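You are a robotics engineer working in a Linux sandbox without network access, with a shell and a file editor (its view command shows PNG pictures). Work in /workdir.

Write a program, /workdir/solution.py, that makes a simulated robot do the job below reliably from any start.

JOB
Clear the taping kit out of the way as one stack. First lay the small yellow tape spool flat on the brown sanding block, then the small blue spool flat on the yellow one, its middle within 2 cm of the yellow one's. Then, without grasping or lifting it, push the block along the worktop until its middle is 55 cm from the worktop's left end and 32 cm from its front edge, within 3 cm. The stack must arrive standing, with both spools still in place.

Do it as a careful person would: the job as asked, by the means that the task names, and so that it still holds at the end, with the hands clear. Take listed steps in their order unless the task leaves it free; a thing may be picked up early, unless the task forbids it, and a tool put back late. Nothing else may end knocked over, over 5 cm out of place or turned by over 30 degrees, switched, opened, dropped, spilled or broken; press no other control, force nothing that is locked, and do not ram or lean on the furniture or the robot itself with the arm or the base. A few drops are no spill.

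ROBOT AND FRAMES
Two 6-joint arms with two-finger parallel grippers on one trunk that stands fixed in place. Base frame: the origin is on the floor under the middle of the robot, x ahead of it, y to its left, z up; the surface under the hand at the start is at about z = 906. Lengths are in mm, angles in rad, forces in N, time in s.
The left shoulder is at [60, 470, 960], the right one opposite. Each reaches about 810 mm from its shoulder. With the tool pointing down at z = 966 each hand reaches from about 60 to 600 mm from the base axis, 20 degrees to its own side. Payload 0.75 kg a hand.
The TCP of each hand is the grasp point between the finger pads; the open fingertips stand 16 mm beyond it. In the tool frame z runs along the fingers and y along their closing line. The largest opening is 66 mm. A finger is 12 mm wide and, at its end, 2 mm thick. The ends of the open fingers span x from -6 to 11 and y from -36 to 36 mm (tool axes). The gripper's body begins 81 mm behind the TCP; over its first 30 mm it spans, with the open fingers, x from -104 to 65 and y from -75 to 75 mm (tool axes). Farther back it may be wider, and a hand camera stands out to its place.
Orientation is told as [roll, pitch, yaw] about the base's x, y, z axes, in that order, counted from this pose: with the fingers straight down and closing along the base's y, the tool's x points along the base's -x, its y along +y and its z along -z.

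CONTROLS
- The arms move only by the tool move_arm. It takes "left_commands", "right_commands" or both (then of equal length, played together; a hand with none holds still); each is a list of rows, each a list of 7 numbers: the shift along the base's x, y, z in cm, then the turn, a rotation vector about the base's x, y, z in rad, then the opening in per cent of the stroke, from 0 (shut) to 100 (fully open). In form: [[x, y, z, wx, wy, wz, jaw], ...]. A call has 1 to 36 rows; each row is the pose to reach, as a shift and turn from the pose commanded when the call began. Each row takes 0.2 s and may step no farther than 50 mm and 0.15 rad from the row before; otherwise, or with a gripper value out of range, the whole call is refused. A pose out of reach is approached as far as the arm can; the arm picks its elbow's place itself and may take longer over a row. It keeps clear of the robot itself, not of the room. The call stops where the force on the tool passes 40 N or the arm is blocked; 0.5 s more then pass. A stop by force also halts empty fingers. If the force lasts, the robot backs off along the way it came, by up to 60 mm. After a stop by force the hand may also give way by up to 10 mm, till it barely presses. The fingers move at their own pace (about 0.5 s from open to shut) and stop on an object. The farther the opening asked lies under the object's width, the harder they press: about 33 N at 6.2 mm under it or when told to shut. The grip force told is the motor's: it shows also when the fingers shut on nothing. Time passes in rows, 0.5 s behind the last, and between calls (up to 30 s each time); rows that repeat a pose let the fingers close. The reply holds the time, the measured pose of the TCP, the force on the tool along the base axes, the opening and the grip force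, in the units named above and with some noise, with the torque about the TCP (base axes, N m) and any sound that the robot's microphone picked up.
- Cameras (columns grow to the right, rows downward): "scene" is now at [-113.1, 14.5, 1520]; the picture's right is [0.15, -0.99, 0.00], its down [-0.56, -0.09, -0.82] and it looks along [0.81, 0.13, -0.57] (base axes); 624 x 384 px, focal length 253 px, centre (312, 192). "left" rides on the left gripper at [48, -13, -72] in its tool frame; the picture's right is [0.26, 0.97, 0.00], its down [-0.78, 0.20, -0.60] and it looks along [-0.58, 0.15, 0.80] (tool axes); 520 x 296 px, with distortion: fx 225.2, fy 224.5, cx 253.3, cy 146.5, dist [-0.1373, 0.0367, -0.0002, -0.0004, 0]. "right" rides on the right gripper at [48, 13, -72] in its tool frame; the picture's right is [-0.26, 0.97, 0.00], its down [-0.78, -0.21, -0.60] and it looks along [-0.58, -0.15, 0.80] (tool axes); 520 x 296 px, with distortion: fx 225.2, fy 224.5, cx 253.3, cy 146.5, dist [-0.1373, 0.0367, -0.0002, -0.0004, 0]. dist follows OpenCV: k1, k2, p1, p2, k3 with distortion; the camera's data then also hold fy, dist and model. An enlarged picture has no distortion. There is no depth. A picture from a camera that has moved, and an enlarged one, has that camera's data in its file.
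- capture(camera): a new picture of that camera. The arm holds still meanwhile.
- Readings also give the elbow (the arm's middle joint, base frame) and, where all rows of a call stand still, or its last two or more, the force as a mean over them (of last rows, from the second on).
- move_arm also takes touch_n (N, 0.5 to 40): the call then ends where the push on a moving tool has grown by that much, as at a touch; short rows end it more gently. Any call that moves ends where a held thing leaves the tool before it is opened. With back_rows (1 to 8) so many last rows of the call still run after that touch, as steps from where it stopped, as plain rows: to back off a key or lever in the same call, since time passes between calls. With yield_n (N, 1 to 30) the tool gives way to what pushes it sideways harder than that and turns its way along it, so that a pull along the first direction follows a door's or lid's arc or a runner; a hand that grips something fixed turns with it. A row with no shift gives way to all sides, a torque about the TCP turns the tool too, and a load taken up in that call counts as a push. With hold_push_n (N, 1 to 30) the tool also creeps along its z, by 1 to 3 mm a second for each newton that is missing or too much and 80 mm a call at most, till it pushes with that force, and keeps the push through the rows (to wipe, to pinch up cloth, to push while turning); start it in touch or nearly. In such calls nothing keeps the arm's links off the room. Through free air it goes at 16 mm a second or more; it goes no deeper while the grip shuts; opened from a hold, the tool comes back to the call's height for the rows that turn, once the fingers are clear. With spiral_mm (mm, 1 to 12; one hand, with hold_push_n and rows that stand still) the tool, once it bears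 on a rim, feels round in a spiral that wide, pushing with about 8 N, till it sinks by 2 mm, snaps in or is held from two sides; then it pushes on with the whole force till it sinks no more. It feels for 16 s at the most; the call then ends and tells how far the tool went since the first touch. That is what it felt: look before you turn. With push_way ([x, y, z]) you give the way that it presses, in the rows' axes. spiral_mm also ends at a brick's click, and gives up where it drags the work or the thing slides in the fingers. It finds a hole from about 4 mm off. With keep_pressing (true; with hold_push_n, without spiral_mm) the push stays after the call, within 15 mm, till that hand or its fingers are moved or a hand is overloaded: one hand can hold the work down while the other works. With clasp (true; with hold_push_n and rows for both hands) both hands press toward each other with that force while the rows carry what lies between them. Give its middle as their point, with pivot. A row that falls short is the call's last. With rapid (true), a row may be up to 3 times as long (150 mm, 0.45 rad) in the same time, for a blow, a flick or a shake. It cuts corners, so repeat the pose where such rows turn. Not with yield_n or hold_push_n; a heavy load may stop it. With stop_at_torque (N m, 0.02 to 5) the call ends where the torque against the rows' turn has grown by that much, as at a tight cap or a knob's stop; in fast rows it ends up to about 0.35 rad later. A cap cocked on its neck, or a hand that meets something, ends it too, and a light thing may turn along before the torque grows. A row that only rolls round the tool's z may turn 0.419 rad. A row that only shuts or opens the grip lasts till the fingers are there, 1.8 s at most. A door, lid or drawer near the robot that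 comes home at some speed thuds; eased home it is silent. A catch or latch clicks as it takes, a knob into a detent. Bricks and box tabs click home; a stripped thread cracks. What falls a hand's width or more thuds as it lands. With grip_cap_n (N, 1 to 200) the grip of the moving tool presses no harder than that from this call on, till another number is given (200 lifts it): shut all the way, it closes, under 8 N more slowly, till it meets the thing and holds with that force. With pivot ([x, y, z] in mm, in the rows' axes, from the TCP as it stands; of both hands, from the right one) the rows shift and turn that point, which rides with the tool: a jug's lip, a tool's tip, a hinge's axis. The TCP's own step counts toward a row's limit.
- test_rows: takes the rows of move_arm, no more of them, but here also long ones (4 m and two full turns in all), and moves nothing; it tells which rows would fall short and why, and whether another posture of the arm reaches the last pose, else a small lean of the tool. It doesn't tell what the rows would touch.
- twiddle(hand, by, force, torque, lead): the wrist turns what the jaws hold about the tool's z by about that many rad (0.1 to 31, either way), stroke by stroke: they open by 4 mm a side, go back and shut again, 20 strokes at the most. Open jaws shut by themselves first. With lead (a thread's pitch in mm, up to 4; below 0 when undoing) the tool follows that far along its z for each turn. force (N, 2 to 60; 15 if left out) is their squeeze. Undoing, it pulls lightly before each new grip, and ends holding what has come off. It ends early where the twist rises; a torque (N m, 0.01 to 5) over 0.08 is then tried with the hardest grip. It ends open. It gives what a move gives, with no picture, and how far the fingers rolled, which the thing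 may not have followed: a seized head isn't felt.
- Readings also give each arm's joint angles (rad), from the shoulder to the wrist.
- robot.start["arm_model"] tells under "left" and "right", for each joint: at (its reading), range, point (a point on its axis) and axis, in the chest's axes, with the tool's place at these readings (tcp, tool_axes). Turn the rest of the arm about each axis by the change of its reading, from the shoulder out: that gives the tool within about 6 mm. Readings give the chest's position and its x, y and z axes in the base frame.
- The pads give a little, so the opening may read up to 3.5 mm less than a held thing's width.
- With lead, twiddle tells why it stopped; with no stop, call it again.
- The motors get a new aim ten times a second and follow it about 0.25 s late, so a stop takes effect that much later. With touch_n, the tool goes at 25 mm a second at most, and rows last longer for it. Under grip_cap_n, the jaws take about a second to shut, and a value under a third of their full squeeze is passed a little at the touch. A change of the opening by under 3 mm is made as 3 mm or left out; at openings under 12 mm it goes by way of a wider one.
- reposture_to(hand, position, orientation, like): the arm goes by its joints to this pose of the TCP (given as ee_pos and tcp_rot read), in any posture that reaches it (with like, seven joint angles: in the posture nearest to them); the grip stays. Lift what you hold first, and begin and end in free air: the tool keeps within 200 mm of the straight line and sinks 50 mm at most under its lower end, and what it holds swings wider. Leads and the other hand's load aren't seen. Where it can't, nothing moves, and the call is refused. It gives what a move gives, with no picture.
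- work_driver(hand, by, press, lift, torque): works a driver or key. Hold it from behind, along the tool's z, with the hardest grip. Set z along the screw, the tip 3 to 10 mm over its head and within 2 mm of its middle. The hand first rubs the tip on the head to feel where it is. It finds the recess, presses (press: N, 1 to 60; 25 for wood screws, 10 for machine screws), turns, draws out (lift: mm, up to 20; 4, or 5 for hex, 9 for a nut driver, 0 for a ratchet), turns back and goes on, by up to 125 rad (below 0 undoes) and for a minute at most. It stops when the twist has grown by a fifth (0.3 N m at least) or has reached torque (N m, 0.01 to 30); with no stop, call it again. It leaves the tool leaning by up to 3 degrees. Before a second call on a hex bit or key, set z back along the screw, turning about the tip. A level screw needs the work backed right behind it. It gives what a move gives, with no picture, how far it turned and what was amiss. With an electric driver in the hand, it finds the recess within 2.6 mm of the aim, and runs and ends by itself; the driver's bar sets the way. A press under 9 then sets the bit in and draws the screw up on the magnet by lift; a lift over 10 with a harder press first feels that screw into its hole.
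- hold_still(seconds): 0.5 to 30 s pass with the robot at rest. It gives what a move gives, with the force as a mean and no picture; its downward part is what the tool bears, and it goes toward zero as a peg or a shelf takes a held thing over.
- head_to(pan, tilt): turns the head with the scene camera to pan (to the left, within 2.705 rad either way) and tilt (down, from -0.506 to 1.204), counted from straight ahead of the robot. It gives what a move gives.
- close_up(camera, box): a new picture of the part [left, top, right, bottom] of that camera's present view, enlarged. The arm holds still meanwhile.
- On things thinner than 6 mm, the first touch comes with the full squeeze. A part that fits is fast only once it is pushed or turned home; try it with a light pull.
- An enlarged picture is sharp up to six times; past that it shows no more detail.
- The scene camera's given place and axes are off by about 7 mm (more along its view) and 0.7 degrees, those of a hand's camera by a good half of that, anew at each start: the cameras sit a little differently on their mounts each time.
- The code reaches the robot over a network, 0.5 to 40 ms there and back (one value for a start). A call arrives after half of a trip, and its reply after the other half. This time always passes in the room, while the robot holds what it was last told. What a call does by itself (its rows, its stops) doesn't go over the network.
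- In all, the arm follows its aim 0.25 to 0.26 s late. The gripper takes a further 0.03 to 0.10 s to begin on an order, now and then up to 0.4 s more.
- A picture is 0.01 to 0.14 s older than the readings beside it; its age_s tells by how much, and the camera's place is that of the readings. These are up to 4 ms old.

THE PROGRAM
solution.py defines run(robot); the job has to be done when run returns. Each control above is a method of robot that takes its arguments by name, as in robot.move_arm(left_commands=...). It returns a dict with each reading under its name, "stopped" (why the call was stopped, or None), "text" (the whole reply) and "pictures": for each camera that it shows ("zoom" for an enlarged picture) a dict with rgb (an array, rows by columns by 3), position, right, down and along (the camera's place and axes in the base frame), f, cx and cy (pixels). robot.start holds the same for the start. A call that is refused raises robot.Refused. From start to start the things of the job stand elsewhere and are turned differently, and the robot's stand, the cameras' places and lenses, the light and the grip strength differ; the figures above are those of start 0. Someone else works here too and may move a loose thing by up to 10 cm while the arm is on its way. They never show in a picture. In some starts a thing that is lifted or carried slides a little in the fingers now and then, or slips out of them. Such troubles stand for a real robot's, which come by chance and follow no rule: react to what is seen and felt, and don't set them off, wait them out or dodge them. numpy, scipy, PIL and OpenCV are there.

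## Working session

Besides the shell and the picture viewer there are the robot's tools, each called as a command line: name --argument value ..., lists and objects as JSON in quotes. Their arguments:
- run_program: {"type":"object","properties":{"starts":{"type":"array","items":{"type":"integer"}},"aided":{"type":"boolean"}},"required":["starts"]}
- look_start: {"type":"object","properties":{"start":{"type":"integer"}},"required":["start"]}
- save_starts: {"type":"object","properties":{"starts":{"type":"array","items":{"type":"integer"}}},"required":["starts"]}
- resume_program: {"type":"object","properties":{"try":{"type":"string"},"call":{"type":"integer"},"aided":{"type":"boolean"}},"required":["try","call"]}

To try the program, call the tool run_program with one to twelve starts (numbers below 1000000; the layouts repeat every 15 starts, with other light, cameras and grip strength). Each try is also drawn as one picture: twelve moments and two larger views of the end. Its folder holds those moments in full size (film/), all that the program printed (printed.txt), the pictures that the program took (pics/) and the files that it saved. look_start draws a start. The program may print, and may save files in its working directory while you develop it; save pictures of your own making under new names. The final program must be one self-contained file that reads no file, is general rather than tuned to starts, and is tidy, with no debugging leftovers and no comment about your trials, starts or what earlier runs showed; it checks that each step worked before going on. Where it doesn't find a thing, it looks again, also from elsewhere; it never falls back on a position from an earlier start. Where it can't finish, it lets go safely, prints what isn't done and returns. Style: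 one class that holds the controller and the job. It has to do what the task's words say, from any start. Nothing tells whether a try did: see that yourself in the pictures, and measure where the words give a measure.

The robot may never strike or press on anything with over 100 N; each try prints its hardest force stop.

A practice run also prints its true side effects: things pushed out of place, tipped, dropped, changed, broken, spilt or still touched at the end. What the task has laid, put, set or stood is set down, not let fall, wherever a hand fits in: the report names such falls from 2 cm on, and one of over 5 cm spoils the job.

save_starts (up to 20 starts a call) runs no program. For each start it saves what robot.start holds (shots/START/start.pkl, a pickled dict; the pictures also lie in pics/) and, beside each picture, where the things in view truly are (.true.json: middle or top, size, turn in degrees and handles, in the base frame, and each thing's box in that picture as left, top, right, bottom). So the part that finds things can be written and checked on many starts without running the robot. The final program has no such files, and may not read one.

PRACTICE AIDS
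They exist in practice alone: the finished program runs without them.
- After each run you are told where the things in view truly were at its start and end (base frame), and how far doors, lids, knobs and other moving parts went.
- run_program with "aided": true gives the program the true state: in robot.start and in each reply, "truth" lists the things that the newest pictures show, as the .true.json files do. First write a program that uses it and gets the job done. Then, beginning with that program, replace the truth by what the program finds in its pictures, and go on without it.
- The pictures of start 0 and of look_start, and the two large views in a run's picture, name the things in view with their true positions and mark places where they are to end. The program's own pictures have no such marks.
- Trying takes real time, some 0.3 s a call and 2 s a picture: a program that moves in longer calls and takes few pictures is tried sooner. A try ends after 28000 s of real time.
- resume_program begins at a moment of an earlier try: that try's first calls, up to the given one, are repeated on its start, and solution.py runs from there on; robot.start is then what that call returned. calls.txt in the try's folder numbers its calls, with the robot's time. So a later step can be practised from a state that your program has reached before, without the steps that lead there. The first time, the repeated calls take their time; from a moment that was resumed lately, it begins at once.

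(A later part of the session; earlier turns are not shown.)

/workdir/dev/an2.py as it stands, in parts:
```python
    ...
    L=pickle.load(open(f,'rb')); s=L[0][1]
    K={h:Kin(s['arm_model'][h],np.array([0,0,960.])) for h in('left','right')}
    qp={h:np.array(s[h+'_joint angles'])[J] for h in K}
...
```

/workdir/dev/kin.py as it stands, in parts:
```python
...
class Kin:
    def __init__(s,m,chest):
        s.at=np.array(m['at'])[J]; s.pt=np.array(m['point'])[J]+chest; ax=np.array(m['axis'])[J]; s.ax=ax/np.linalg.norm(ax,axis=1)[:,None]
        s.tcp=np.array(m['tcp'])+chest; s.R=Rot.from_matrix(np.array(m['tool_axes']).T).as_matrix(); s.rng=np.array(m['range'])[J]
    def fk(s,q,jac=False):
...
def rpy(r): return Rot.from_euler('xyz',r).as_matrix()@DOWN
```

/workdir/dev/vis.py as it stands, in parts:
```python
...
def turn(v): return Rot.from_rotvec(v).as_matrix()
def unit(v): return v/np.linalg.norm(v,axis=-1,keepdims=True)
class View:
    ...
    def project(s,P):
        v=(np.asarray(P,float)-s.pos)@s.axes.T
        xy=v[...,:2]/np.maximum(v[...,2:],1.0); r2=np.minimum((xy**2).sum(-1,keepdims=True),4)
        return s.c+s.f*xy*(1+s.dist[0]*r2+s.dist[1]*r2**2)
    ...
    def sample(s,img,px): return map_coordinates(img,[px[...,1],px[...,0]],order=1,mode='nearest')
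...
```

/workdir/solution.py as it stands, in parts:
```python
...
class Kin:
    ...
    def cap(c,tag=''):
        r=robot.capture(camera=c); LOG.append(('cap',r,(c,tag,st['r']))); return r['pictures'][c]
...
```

View /workdir/dev/a.png

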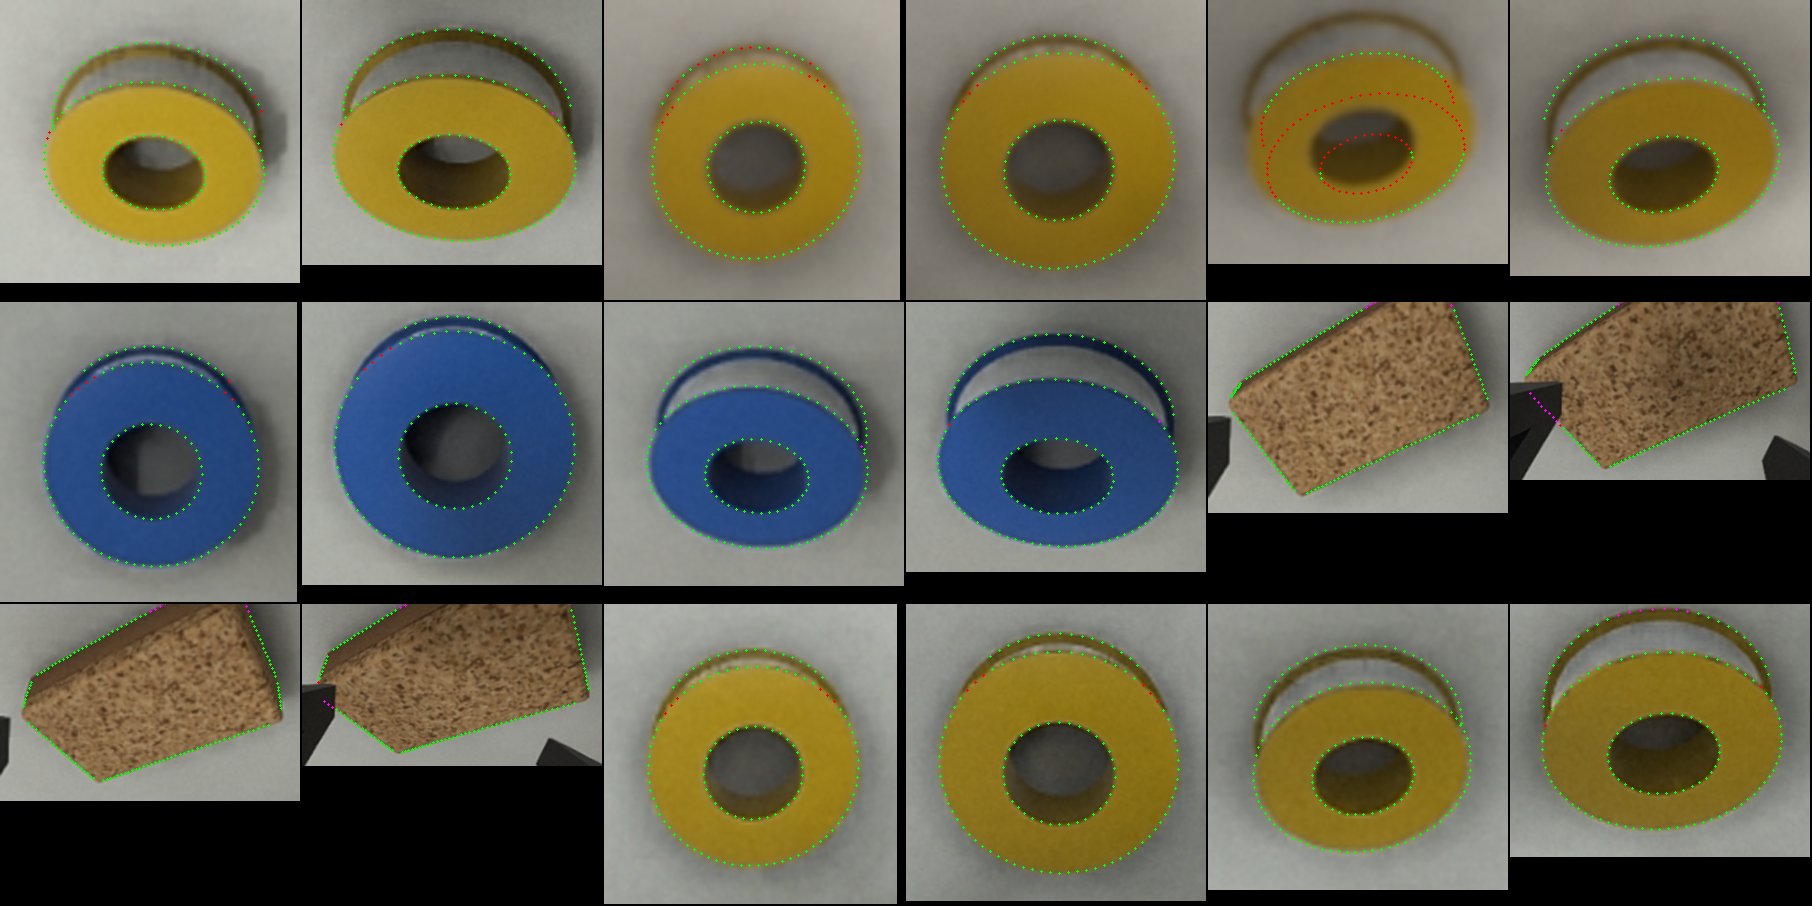

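```bash
cd /workdir/dev; cat > an7.py <<'E'
import pickle,glob,sys
from vis import *
from kin import rpy
from PIL import Image
ims=[]
for i in (0,3,6):
    s=pickle.load(open(f'../shots/{i}/start.pkl','rb')); row=[]
    for h in('left','right'):
        pic=s['pictures'][h]; v=View(pic); R=rpy(s[h+'_tcp_rot']); p=np.array(s[h+'_ee_pos'])
        print(h,((v.pos-p)@R).round(1),s[h+'_opening'])
        im=cv2.resize((255*(pic['rgb'][40:190,100:420]/255.)**0.6).astype(np.uint8),None,fx=3,fy=3,interpolation=cv2.INTER_CUBIC)
        for y in(-33,33):
            for x,z in((6,16),(-6,16),(0,0),(6,0),(-6,0)):
                q=(v.project(p+R@[x,y,z])-[100,40]+.5)*3; cv2.circle(im,tuple(q.astype(int)),2,(255,0,0) if z else (0,255,0),-1)
        row.append(im)
    ims.append(np.hstack(row))
Image.fromarray(np.vstack(ims[:2])).save('a.png')
E
python an7.py
```

```text
left [ 48.3 -13.7 -71.9] 65.9
right [ 47.7  13.7 -71.5] 65.9
left [ 48.5 -11.8 -72.1] 66.0
right [ 48.8  12.  -71.4] 66.0
left [ 48.9 -12.5 -72.3] 65.9
right [ 47.8  12.2 -71.8] 65.9
```

View /workdir/dev/a.png

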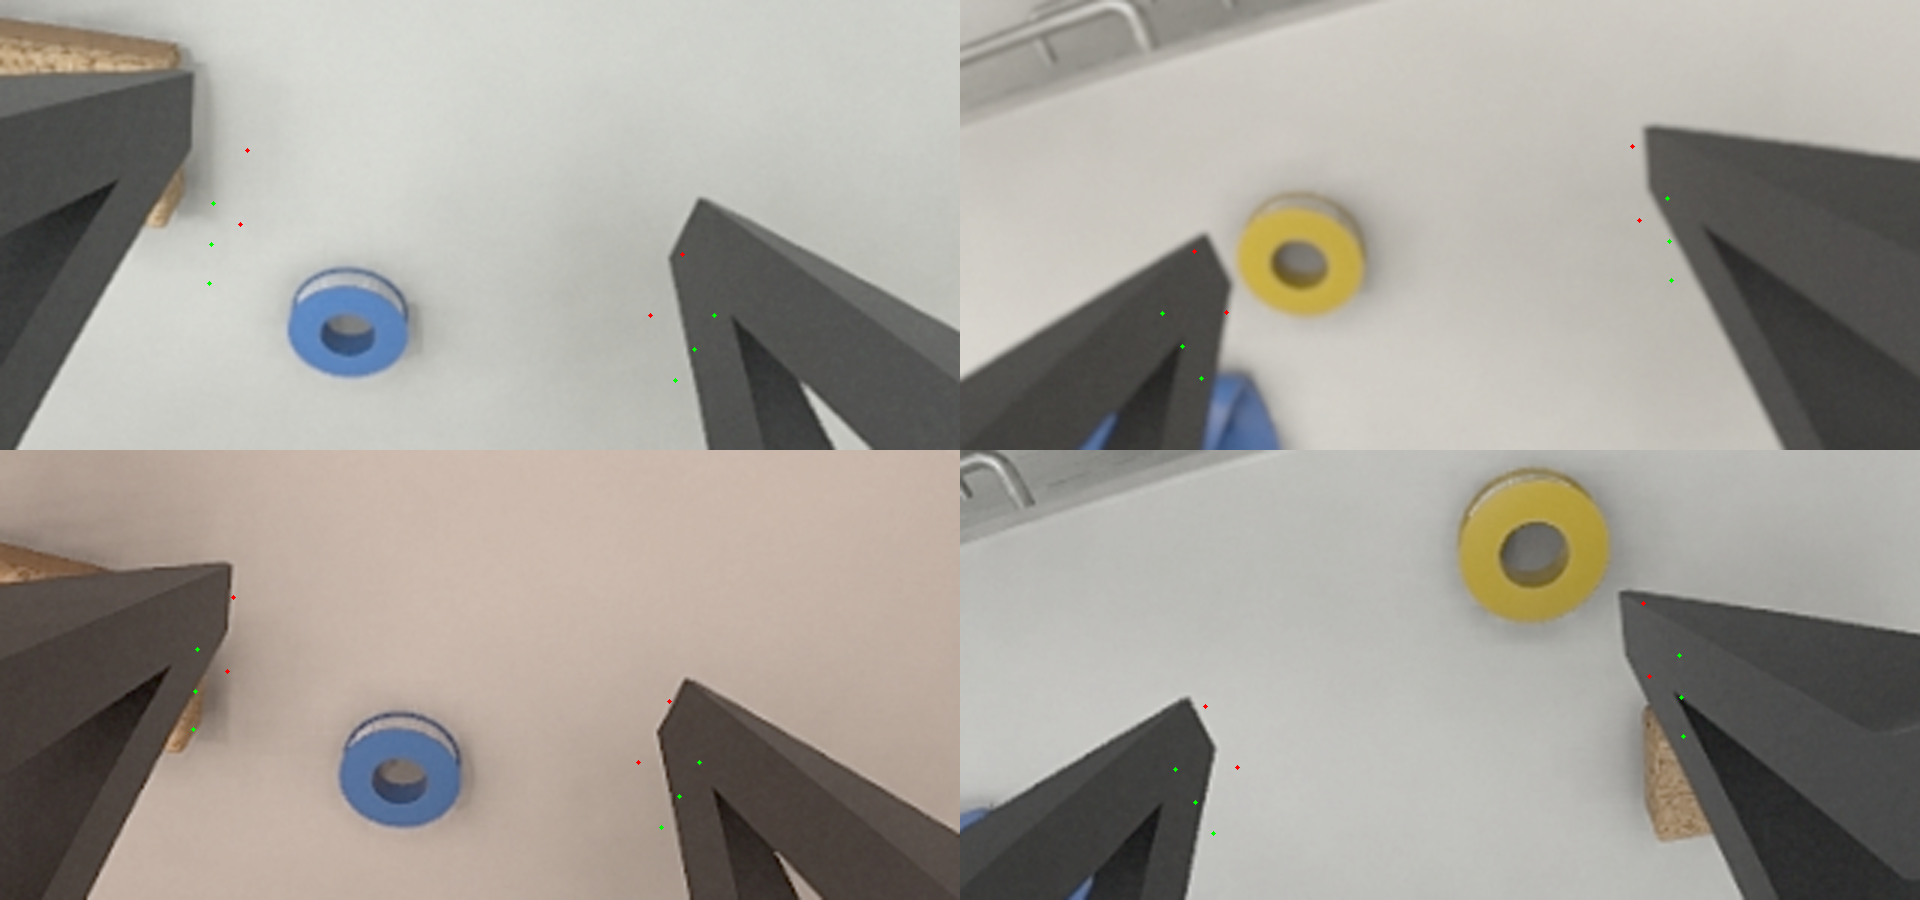

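```bash
cd /workdir/dev; cat > an8.py <<'E'
import pickle,glob,sys,itertools
from vis import *
from kin import rpy
from PIL import Image
from scipy.optimize import least_squares
np.set_printoptions(precision=2,suppress=True,linewidth=200)
def outline(g,o=66):
    xa,xb,kb,ka,ky,th,zb=g; P=[];T=[];O=[]
    for s in(-1,1):
        A=np.array([xa,s*o/2,16]);B=np.array([xb,s*o/2,zb])
        for t in np.linspace(.2,.8,7): P.append(A+(B-A)*t);T.append(B-A);O.append([0,-s,1])
        for t in np.linspace(2,24,12):
            d=np.array([-kb,0,-1]);P.append(B+d*t);T.append(d);O.append([-1,-s,0])
            d=np.array([ka,s*ky,-1]);P.append(A+[0,s*th,0]+d*t);T.append(d);O.append([1,0,0])
    return np.array(P),unit(np.array(T)),np.array(O,float)
V=[]
for i in range(20):
    s=pickle.load(open(f'../shots/{i}/start.pkl','rb'))
    for h in('left','right'):
        pic=s['pictures'][h]; v=View(pic); R=rpy(s[h+'_tcp_rot']); p=np.array(s[h+'_ee_pos'])
        v.pos=(v.pos-p)@R; v.axes=v.axes@R; V.append((v,h))
for h in('left','right'):
    print(h,np.mean([v.pos for v,k in V if k==h],0),np.round(np.mean([v.axes for v,k in V if k==h],0),4).tolist())
    mp=np.mean([v.pos for v,k in V if k==h],0); ma=Rot.from_matrix(np.mean([v.axes for v,k in V if k==h],0)).as_matrix()
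    for v,k in V:
        if k==h: v.pos=mp; v.axes=ma
V=[v for v,h in V]
g=np.array([9,-2,0.1,0.2,0.35,1.5,16.])
def pr(v,P,x): return v.project((P-v.pos)@turn(x[3:]).T+v.pos+x[:3])
def normals(v,g,x):
    P,T,O=outline(g); px=pr(v,P,x); n=unit(pr(v,P+T*.2,x)-px)[:,::-1]*[1,-1]; n*=np.sign(((pr(v,P+O*.2,x)-px)*n).sum(1))[:,None]
    return P,px,n
X=[]
for v in V:
    P,px,n=normals(v,g,np.zeros(6)); G=np.array(list(itertools.product(np.arange(-12,13,1.),repeat=3)))
    dark=cv2.GaussianBlur(np.clip(v.hsv[...,2],0.3,0.6),(0,0),1.5); q=v.project(P[None]+G[:,None])
    sc=(v.sample(dark,q+3*n)-v.sample(dark,q-3*n)).mean(1); X.append(np.r_[G[sc.argmax()],0,0,0])
X=np.array(X)
for w in(8,5,3,2):
    H=[]
    for v,x in zip(V,X):
        P,px,n=normals(v,g,x); steps=np.arange(-w-2,w+2.01,.25)
        gr=gaussian_filter1d(v.sample(v.rgb.mean(2),px[:,None]+steps[:,None]*n[:,None]),3,axis=1,order=1)[:,8:-8]*4
        H.append((px+steps[8:-8][gr.argmax(1)][:,None]*n,n,gr.max(1)>0.06))
    keep=[i for i in range(len(V)) if H[i][2].mean()>0.8]
    def res(z):
        P=outline(z[:7])[0]; o=[]
        for j,i in enumerate(keep):
            x=z[7+6*j:13+6*j]; o+= [((pr(V[i],P,x)-H[i][0])*H[i][1]).sum(1)*H[i][2],x/[3,3,3,.005,.005,.005]*.3]
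        return np.concatenate(o)
    r=least_squares(res,np.r_[g,X[keep].ravel()],loss='soft_l1',f_scale=.5,max_nfev=12,x_scale='jac'); g=r.x[:7]; X[keep]=r.x[7:].reshape(-1,6)
    print(len(keep),g,np.abs(r.fun).mean())
print(X[keep].mean(0),X[keep].std(0)*[1,1,1,57,57,57]); print(X[keep][:6])
ims=[]
for i in keep[:6]:
    v=V[i]; im=cv2.resize((np.clip(v.rgb[30:190,100:420]*.8,0,1)**.6*255).astype(np.uint8),None,fx=2,fy=2,interpolation=cv2.INTER_CUBIC)
    for q in normals(v,g,X[i])[1]: cv2.circle(im,tuple(((q-[100,30]+.5)*2-.5).round().astype(int)),1,(255,0,0),-1)
    ims.append(im)
Image.fromarray(np.vstack([np.hstack(ims[:3]),np.hstack(ims[3:])])).save('a.png')
E
time python an8.py
```

```text
left [ 48.28 -12.78 -71.96] [[0.2562, 0.9666, 0.0001], [-0.7756, 0.2057, -0.5968], [-0.5769, 0.1528, 0.8024]]
right [ 48.25  12.71 -71.56] [[-0.2561, 0.9666, 0.0003], [-0.7757, -0.2053, -0.5968], [-0.5768, -0.153, 0.8024]]
40 [ 8.95 -1.41  0.17  0.22  0.37  0.44 16.27] 0.31714600282739025
40 [ 9.24 -1.32  0.17  0.24  0.31 -0.77 16.04] 0.22439244894125374
40 [ 9.25 -1.34  0.17  0.25  0.31 -1.02 16.02] 0.18485646743998035
40 [ 9.18 -1.34  0.17  0.25  0.3  -0.86 16.03] 0.16850888594988864
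[ 0.08 -0.2   1.1  -0.    0.   -0.  ] [2.94 3.56 4.44 1.21 0.38 0.28]
[[ 7.72 -6.18 -8.01 -0.01  0.02 -0.01]
 [-0.92  3.88  2.39  0.02  0.    0.01]
 [ 2.39 -3.63  1.01 -0.02  0.01  0.  ]
 [ 3.75  3.21 -0.69  0.02  0.01  0.  ]
 [ 3.4  -5.38 -5.22 -0.01  0.01 -0.  ]
 [ 0.42  1.99  0.32  0.02  0.    0.  ]]
real	0m19.625s
user	0m25.508s
sys	0m0.296s
```

View /workdir/dev/a.png

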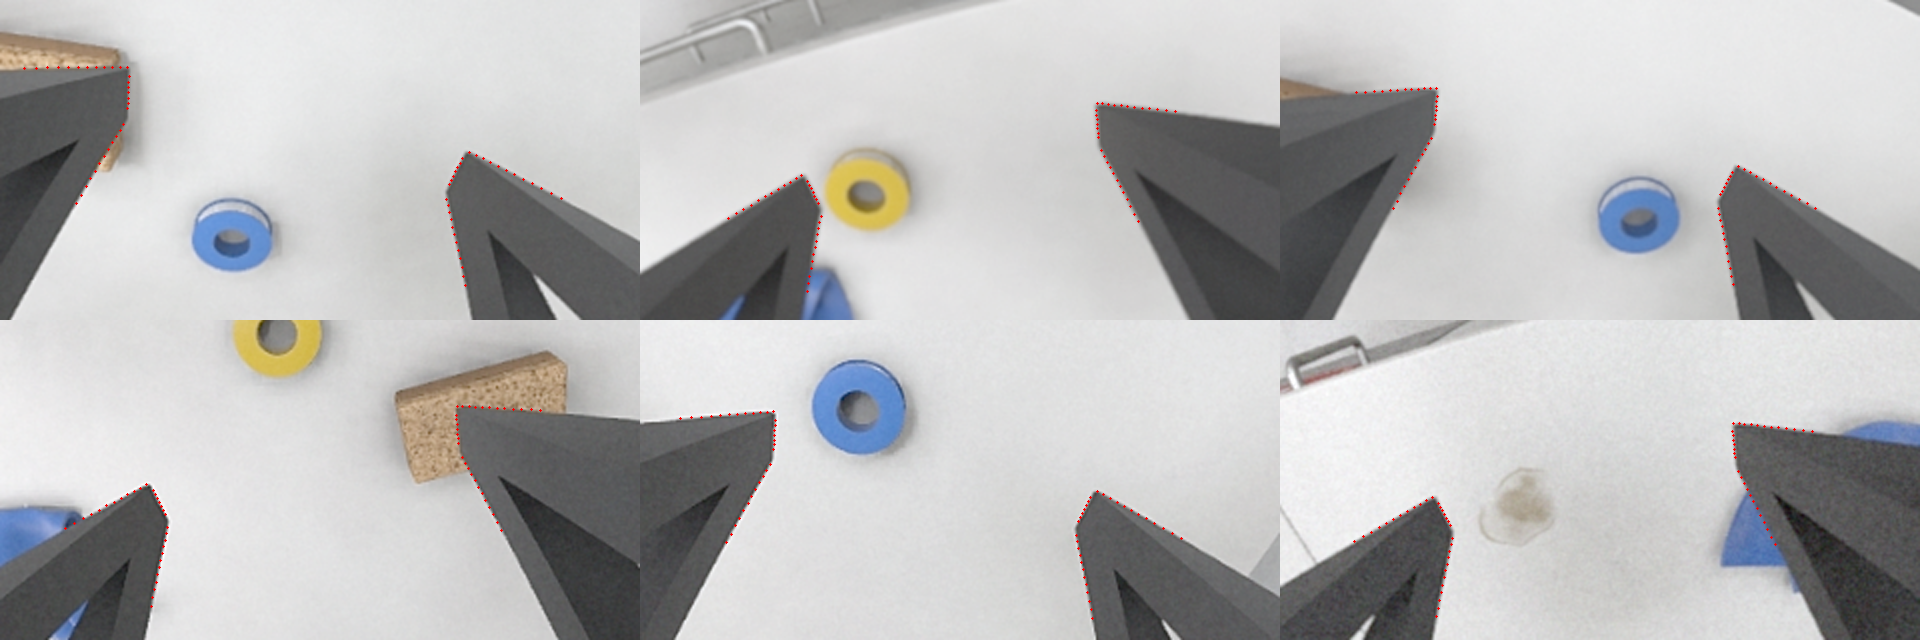

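```bash
cd /workdir/dev; python - <<'E'
s=open('an8.py').read()
s=s.replace("xa,xb,kb,ka,ky,th,zb=g;","xa,xb,kb,ka,ky,th,zb=g; kyb=zb; zb=16;").replace("d=np.array([-kb,0,-1])","d=np.array([-kb,s*kyb,-1])").replace("1.5,16.]","1.5,0.]").replace(".005,.005,.005]*.3",".001,.001,.001]*.3")
open('an8.py','w').write(s)
E
python an8.py | tail -9 | head -3; cat > an9.py <<'E'
import pickle,glob,sys
from vis import *
from PIL import Image
ims=[]
for f in sorted(glob.glob('../runs/005_*/log.pkl')):
    L=pickle.load(open(f,'rb')); r=[e for e in L if e[0]=='cap'][0][1]; v=View(r['pictures']['scene'])
    b=np.array([t for t in r['truth'] if 'block' in t['name']][0]['centre'])
    X,Y=np.meshgrid(np.arange(600,-330,-2.),np.arange(800,-500,-2.),indexing='ij')
    px=v.project(np.stack([X+b[0],Y+b[1],0*X+906],-1)); g=v.sample(v.rgb.mean(2),px)
    ims.append((np.clip((g-.45)/.7,0,1)*255).astype(np.uint8))
Image.fromarray(np.vstack([np.hstack(ims[:3]),np.hstack(ims[3:])])).save('a.png')
E
python an9.py
```

```text
40 [ 8.29 -1.34  0.35  0.2   0.44  2.73  0.09] 0.14936095208165984
40 [ 8.3  -1.33  0.35  0.2   0.44  2.7   0.1 ] 0.13102018592288134
[ 0.15 -0.11  0.62  0.    0.   -0.  ] [3.42 2.94 4.17 0.06 0.02 0.17]
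```

View /workdir/dev/a.png

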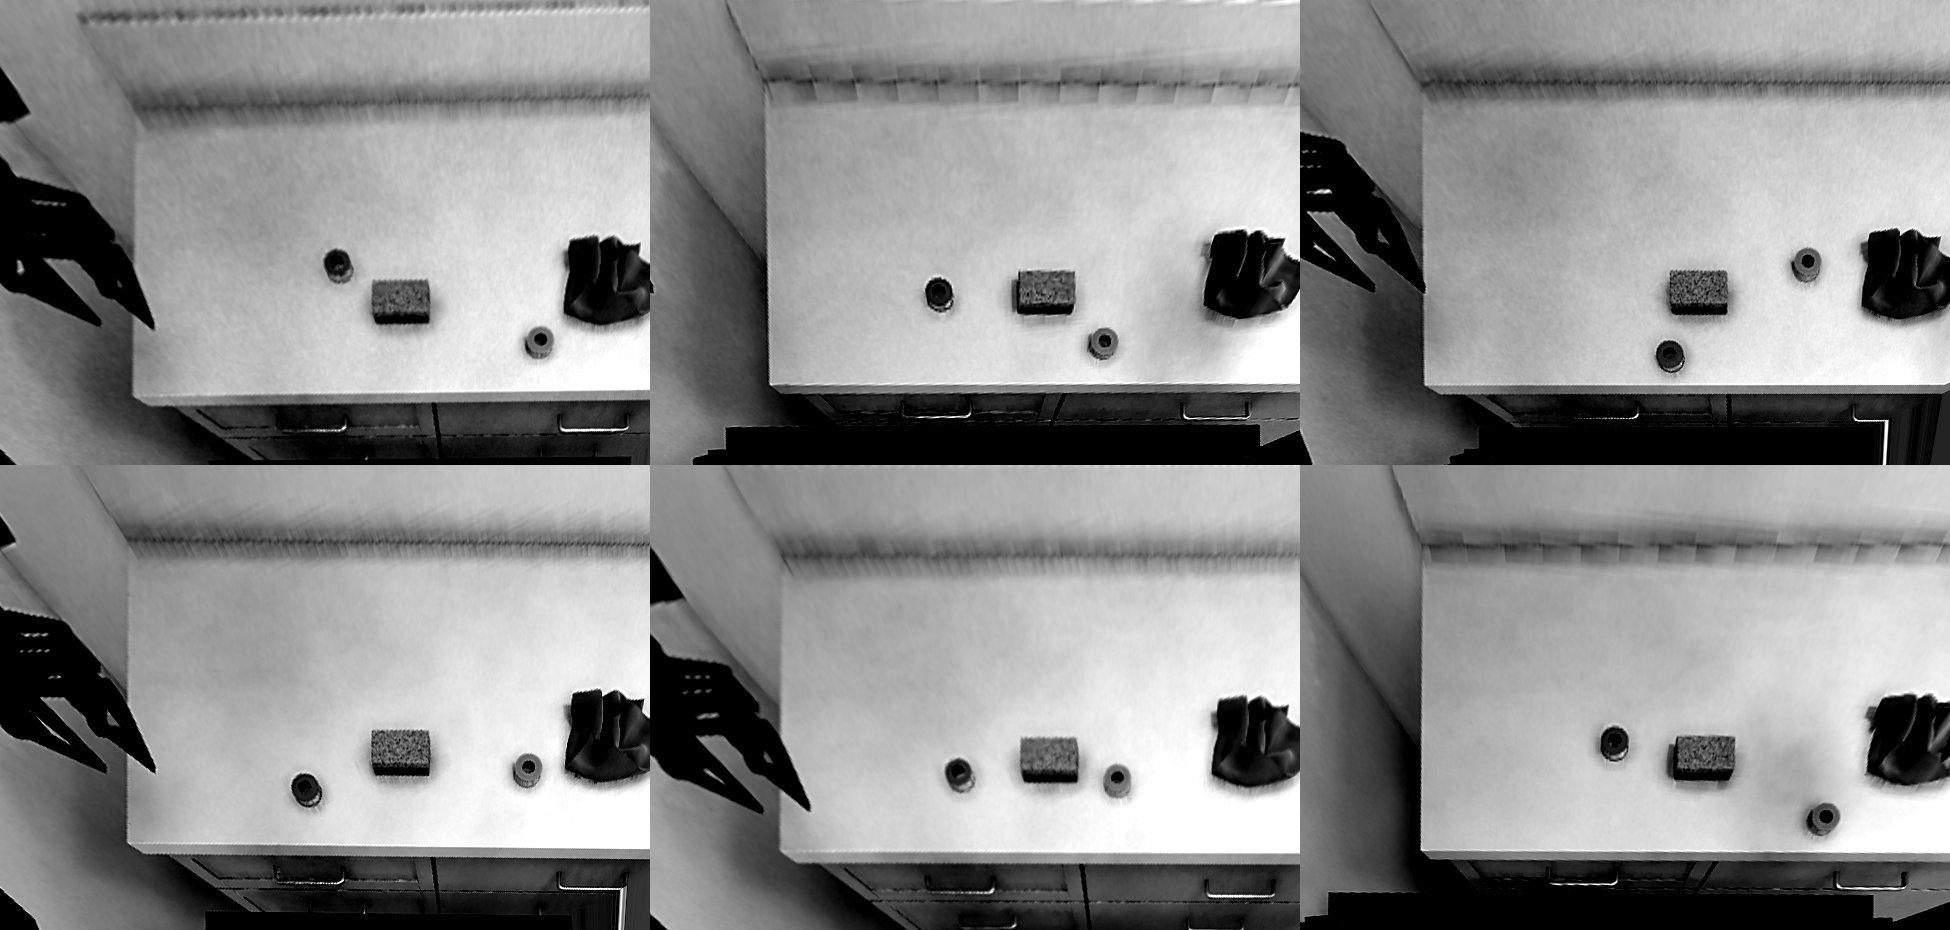

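```bash
cd /workdir/dev; cat > an10.py <<'E'
import pickle,glob,sys
from vis import *
from kin import *
np.set_printoptions(precision=2,suppress=True,linewidth=200)
F=[]
for f in sorted(glob.glob('../runs/005_*/log.pkl')):
    L=pickle.load(open(f,'rb')); o={'left':[],'right':[]}
    for k,r,x in L:
        if k=='move': h=x[0]; F.append((r[h+'_joint angles'][3],np.linalg.norm(r[h+'_wrist_force'])))
        if k!='cap' or x[0]=='scene': continue
        h,kind,rd=x; pic=r['pictures'][h]; R=rpy(rd[h+'_tcp_rot']); p=np.array(rd[h+'_ee_pos'])
        A=np.array([pic['right'],pic['down'],pic['along']])@R
        o[h].append(np.r_[(pic['position']-p)@R,A[2]*57])
    for h in o:
        if o[h]: print(h,np.mean(o[h],0),np.std(o[h],0))
F=np.array(F)
for lo,hi in((0,.4),(.4,.5),(.5,.6),(.6,.8),(.8,1.2),(1.2,3)):
    m=(F[:,0]>lo)&(F[:,0]<=hi)
    if m.any(): print(lo,hi,m.sum(),F[m,1].mean().round(1),F[m,1].max().round(1))
E
python an10.py
```

```text
left [ 48.   -13.66 -71.67 -32.87   8.74  45.74] [0.26 0.22 0.16 0.03 0.04 0.02]
right [ 47.35  12.9  -71.   -32.87  -8.65  45.76] [0.45 0.13 0.26 0.04 0.04 0.02]
left [ 47.96 -12.53 -71.81 -32.92   8.79  45.7 ] [0.23 0.18 0.17 0.05 0.04 0.03]
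right [ 48.44  13.59 -71.58 -32.96  -8.68  45.69] [0.27 0.17 0.19 0.02 0.04 0.02]
left [ 47.86 -13.33 -71.77 -32.89   8.69  45.73] [0.23 0.16 0.18 0.04 0.04 0.03]
right [ 47.65  12.88 -71.1  -32.83  -8.68  45.78] [0.28 0.25 0.13 0.02 0.03 0.01]
left [ 48.22 -12.08 -71.87 -32.91   8.72  45.72] [0.28 0.21 0.18 0.03 0.04 0.02]
right [ 49.28  13.39 -71.63 -32.87  -8.71  45.75] [0.32 0.17 0.25 0.03 0.04 0.02]
left [ 47.98 -13.32 -71.79 -32.92   8.72  45.71] [0.24 0.22 0.24 0.03 0.03 0.02]
right [ 47.64  13.12 -71.1  -32.93  -8.76  45.69] [0.18 0.13 0.07 0.02 0.05 0.02]
left [ 49.27 -12.98 -72.28 -32.96   8.69  45.69] [0.19 0.1  0.12 0.02 0.05 0.02]
right [ 48.73  11.7  -71.47 -32.94  -8.78  45.68] [0.46 0.11 0.2  0.03 0.03 0.02]
0.4 0.5 1 31.6 31.6
0.5 0.6 2 35.4 35.6
0.6 0.8 14 30.0 39.0
0.8 1.2 105 22.2 37.0
1.2 3 252 12.6 23.8
```

```bash
cd /workdir; cat > dev/main.py <<'E'
"""Stack the two tape spools on the sanding block, then push the stack to its place.

The head camera tells where the things and the worktop's edges are.  Each grasp, set-down and
push is steered by the hand's own camera, which is calibrated against the fingertips and against
the level tops of the things.  Lengths are in mm and angles in rad.  The pose of a thing is the
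middle of its top face ("pos") with its axes as the columns of a matrix ("rot").
"""
import itertools
from types import SimpleNamespace

import cv2
import numpy as np
from scipy.ndimage import gaussian_filter1d, map_coordinates
from scipy.optimize import least_squares
from scipy.spatial.transform import Rotation

# The job and its things.
FROM_LEFT, FROM_FRONT = 550.0, 320.0
TOP = 906.0
SPOOL_R, HOLE_R, SPOOL_H, FLANGE = 27.0, 12.7, 14.5, 1.0
BLOCK, BLOCK_ROUNDING = np.array([110.0, 62.0, 30.0]), 3.4
CLUTTER_H = 58.0

# Hue range and least saturation of each thing, and the mix of R, G, B that sets it off.
HUES = {"yellow": (38, 66, 0.5), "blue": (200, 245, 0.35), "block": (12, 37, 0.3)}
TINTS = {"yellow": (-0.5, 1.5, -1.0), "blue": (-0.7, -0.3, 1.0), "block": (1.0, 0.0, -1.0),
         "fingers": (-0.33, -0.34, -0.33)}

# The robot.  Points of the hand are given in the tool frame.
UP = np.array([0.0, 0.0, 1.0])
TOOL_DOWN = np.diag([-1.0, 1.0, -1.0])
JOINTS = [0, 1, 3, 4, 5, 6]
GRIP = np.array([3.0, 0.0, 10.0])
TIP_NEAR, TIP_FAR = np.array([8.3, 0.0, 16.0]), np.array([-1.3, 0.0, 16.0])
OPEN, SHUT = 100.0, 0.0
SQUEEZE = 18.0
WRIST_REACH = 572.0
PITCHES = (0.15, 0.3, 0.42, 0.52, 0.6)
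PARKS = (((230.0, 470.0, 1120.0), 0.0), ((400.0, 490.0, 1230.0), 0.5))
HEAD_TURNS = ((0.0, 0.0), (-0.55, 0.0), (0.55, 0.0), (0.0, 0.35), (0.0, -0.35))

# Distances of the work.
LOOK_BACK = 105.0
TIP_CLEARANCE = 2.5
CARRY_CLEARANCE = 13.0
PUSH_HEIGHT, PUSH_PITCH, PUSH_RUN_UP, STROKE = 12.0, 0.55, 14.0, 38.0
FRICTION_RADIUS = 40.0


def unit(v):
    return v / np.linalg.norm(v, axis=-1, keepdims=True)


def turn(vector):
    return Rotation.from_rotvec(vector).as_matrix()


def turn_vector(matrix):
    return Rotation.from_matrix(matrix).as_rotvec()


def level_turn(normal):
    """The least turn that stands this normal upright."""
    return Rotation.align_vectors([UP], [normal])[0].as_matrix()


def heading(yaw):
    return np.array([np.cos(yaw), np.sin(yaw), 0.0])


def bearing(v):
    return np.arctan2(v[1], v[0])


def wrap(angle, period=2 * np.pi):
    return (angle + period / 2) % period - period / 2


def apart(a, b):
    """Distance along the worktop."""
    return np.linalg.norm((np.asarray(a) - b)[..., :2], axis=-1)


def tool_rot(yaw, pitch):
    """Tool axes with the fingers leaning forward by pitch, toward yaw."""
    return turn(yaw * UP) @ turn([0.0, -pitch, 0.0]) @ TOOL_DOWN


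def thing(kind, pos, rot=np.eye(3)):
    return SimpleNamespace(kind=kind, pos=np.array(pos, float), rot=rot)


def tilt_of(item):
    return np.arccos(np.clip(item.rot[2, 2], -1, 1))


# ---------------------------------------------------------------- arm model

def forward(arm, q):
    """TCP, tool axes, and the axis and a point of each joint."""
    rot, shift, axes, points = np.eye(3), np.zeros(3), [], []
    turns = turn(arm.axes * (q - arm.zero)[:, None])
    for axis, point, step in zip(arm.axes, arm.points, turns):
        axes.append(rot @ axis)
        points.append(rot @ point + shift)
        shift = shift + rot @ (point - step @ point)
        rot = rot @ step
    return rot @ arm.tcp + shift, rot @ arm.tool, np.array(axes), np.array(points)


def inverse(arm, pos, rot, q):
    for _ in range(40):
        tcp, tool, axes, points = forward(arm, q)
        error = np.r_[pos - tcp, 200 * turn_vector(rot @ tool.T)]
        if np.linalg.norm(error) < 0.02:
            break
        jac = np.vstack([np.cross(axes, tcp - points).T, 200 * axes.T])
        step = np.linalg.solve(jac.T @ jac + 9 * np.eye(6), jac.T @ error)
        q = q + step / max(1.0, np.abs(step).max() / 0.2)
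    return q


def command_for(arm, q, drag):
    """The pose to command so that the soft joints come to rest at q.

    drag tells for each joint, from -1 to 1, which way it was last driven against its friction.
    """
    points = forward(arm, q)[3]
    lever = 0.6 * apart(points[4], points[1]) + 0.4 * apart(points[2], points[1]) + 15
    friction = np.array([3.0, 9.5 + 0.025 * lever, 8.5, 3.0, 3.5, 2.5])
    sag = np.array([0.0, -0.055 * lever, 0.0, 0.0, 0.0, 0.0])
    return forward(arm, q + (drag * friction + sag) / 1000)[:2]


def hand_points():
    """Points on the open fingers, the camera and the front of the gripper's body."""
    fingers = [(x, side * y, 16 - s) for s in range(0, 71, 7) for side in (-1, 1)
               for x in (-2 - 0.3 * s, 9 + 0.22 * s) for y in (33, 36 + 0.45 * s)]
    body = itertools.product((-104, -60, -20, 25, 65), range(-75, 76, 25), [-81])
    return np.array([*fingers, *body, (55, -20, -70), (55, 20, -70)]) - GRIP


def columns(item):
    """Points that cover the top of a thing."""
    if item.kind == "block":
        grid = itertools.product(np.linspace(-0.5, 0.5, 15), np.linspace(-0.5, 0.5, 9), [0])
        local = np.array(list(grid)) * BLOCK
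    else:
        local = np.array([r * heading(a) for r in (10, 19, SPOOL_R) for a in np.arange(24) * np.pi / 12])
    return item.pos + local @ item.rot.T


def clearance(points, tops):
    """Least distance of the points from upright columns with these tops."""
    gap = points[:, None] - tops[None]
    gap[..., 2] = np.maximum(gap[..., 2], 0)
    return np.linalg.norm(gap, axis=-1).min(initial=1e3)


# ---------------------------------------------------------------- pictures

def camera_axes(picture):
    return Rotation.from_matrix([picture["right"], picture["down"], picture["along"]]).as_matrix()


def make_view(picture, pos, axes):
    """A picture, white-balanced on its bright grey parts, with the camera at this pose."""
    rgb = picture["rgb"].astype(np.float32)
    bright = rgb.max(axis=2)
    grey = (bright - rgb.min(axis=2) < 0.27 * bright) & (bright > np.percentile(bright, 60))
    rgb /= np.median(rgb[grey], axis=0) if grey.sum() > 100 else 160.0
    hue, sat, value = cv2.split(cv2.cvtColor(cv2.GaussianBlur(rgb, (0, 0), 0.8), cv2.COLOR_RGB2HSV))
    masks = {kind: (hue > low) & (hue < high) & (sat > least) & (value > 0.2)
             for kind, (low, high, least) in HUES.items()}
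    labels = cv2.connectedComponents(((value < 0.42) & (sat < 0.35) | (value < 0.12)).astype(np.uint8))[1]
    at_border = np.r_[labels[0], labels[-1], labels[:, 0], labels[:, -1]]
    masks["fingers"] = np.isin(labels, at_border[at_border > 0])
    masks["coloured"] = (sat > 0.35) & (value > 0.2)
    return SimpleNamespace(
        pos=pos, axes=axes, rgb=rgb, masks=masks, size=np.array(rgb.shape[1::-1]),
        focal=np.array([picture["f"], picture.get("fy", picture["f"])]),
        centre=np.array([picture["cx"], picture["cy"]]) - 0.5, dist=picture.get("dist", (0.0, 0.0)))


def distortion(view, xy):
    r2 = np.minimum((xy ** 2).sum(axis=-1, keepdims=True), 4.0)
    return 1 + view.dist[0] * r2 + view.dist[1] * r2 ** 2


def project(view, points):
    local = (points - view.pos) @ view.axes.T
    xy = local[..., :2] / np.maximum(local[..., 2:], 1.0)
    return view.centre + view.focal * xy * distortion(view, xy)


def on_plane(view, pixels, z):
    seen = xy = (pixels - view.centre) / view.focal
    for _ in range(10):
        xy = seen / distortion(view, xy)
    rays = np.concatenate([xy, np.ones_like(xy[..., :1])], axis=-1) @ view.axes
    return view.pos + rays * (z - view.pos[2]) / np.minimum(rays[..., 2:], -1e-3)


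def at_height(eye, point, z):
    """The point moved along the line of sight to this height."""
    return eye + (point - eye) * (z - eye[2]) / (point[..., 2:] - eye[2])


def sample(image, pixels, outside=0.0, order=1):
    return map_coordinates(np.asarray(image, np.float32), [pixels[..., 1], pixels[..., 0]],
                           order=order, cval=outside)


def covered(view, items, margin):
    """The mask of the robot's dark parts and of these things, grown by margin pixels."""
    mask = view.masks["fingers"].astype(np.uint8)
    for item in items:
        top = columns(item)
        height = BLOCK[2] if item.kind == "block" else SPOOL_H
        pixels = project(view, np.vstack([top, top - height * item.rot[:, 2]]))
        cv2.fillConvexPoly(mask, cv2.convexHull(pixels.round().astype(np.int32)), 1)
    return cv2.dilate(mask, np.ones((2 * margin + 1,) * 2, np.uint8)) > 0


def spool_outline(eye):
    """Edge points with their tangents, outward directions and whether they are on the top face."""
    out = np.array([heading(a) for a in np.arange(72) * np.pi / 36])
    along = np.cross(UP, out)
    upper = SPOOL_R * out - FLANGE * np.outer(out @ eye > SPOOL_R, UP)
    lower = SPOOL_R * out - SPOOL_H * UP
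    crossing = lower + (eye - lower) * SPOOL_H / (max(eye[2], 1.0) + SPOOL_H)
    seen = np.linalg.norm(crossing[:, :2], axis=1) > SPOOL_R + 2.5
    points = np.vstack([upper, HOLE_R * out[::2], lower[seen]])
    return (points, np.vstack([along, along[::2], along[seen]]),
            np.vstack([out, -out[::2], out[seen]]), np.arange(len(points)) < 108)


def block_outline(eye):
    middle = -BLOCK[2] / 2 * UP
    eye, half, rows = eye - middle, BLOCK / 2 - BLOCK_ROUNDING, []
    for (k, i, j), si, sj in itertools.product(((0, 1, 2), (1, 0, 2), (2, 0, 1)), (-1, 1), (-1, 1)):
        if (si * eye[i] > BLOCK[i] / 2) != (sj * eye[j] > BLOCK[j] / 2):
            along, edge = np.eye(3)[k], np.zeros(3)
            edge[[i, j]] = si * half[i], sj * half[j]
            out = unit(np.cross(along, eye - edge))
            out *= np.sign(si * out[i] + sj * out[j])
            rows += [(middle + edge + s * along + BLOCK_ROUNDING * out, along, out)
                     for s in np.arange(2 - half[k], half[k] - 1.9, 2.5)]
    return (*np.array(rows).transpose(1, 0, 2), np.ones(len(rows), bool))


def finger_outline(_eye):
    rows = []
    for side in (-1, 1):
        near, far = TIP_NEAR + (0, 33 * side, 0), TIP_FAR + (0, 33 * side, 0)
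        rows += [(near + s * (far - near), far - near, (0, -side, 1)) for s in np.linspace(0.2, 0.8, 9)]
        far_edge, near_edge = np.array([-0.35, 0.1 * side, -1]), np.array([0.2, 0.44 * side, -1])
        for s in range(2, 25, 2):
            rows += [(far + s * far_edge, far_edge, (-1, -side, 0)),
                     (near + (0, 2.7 * side, 0) + s * near_edge, near_edge, (1, 0, 0))]
    return (*np.array(rows, float).transpose(1, 0, 2), np.ones(len(rows), bool))


def seen_outline(view, kind, pos, rot):
    """Outline points in the thing's frame, their pixels, outward normals there, and top-face flags."""
    outline = {"block": block_outline, "fingers": finger_outline}.get(kind, spool_outline)
    points, along, out, main = outline((view.pos - pos) @ rot)
    pixels, ahead, beside = (project(view, pos + (points + d) @ rot.T) for d in (0, 0.1 * along, 0.1 * out))
    normals = (ahead - pixels)[:, ::-1] * (1, -1)
    normals *= np.where(((beside - pixels) * normals).sum(axis=1) < 0, -1, 1)[:, None]
    return points, pixels, normals / (np.linalg.norm(normals, axis=1, keepdims=True) + 1e-9), main


def search(view, guess, turns, span, contrast):
    """The pose near the guess at which the outline best parts the thing's colour from the rest."""
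    sight = unit(guess.pos - view.pos)
    distance = np.linalg.norm(guess.pos - view.pos)
    across = unit(np.cross(sight, view.axes[0]))
    step = max(3 * distance / view.focal[0], span / 14)
    side, deep = (d * np.arange(-round(span / d), round(span / d) + 1) for d in (step, 0.04 * distance))
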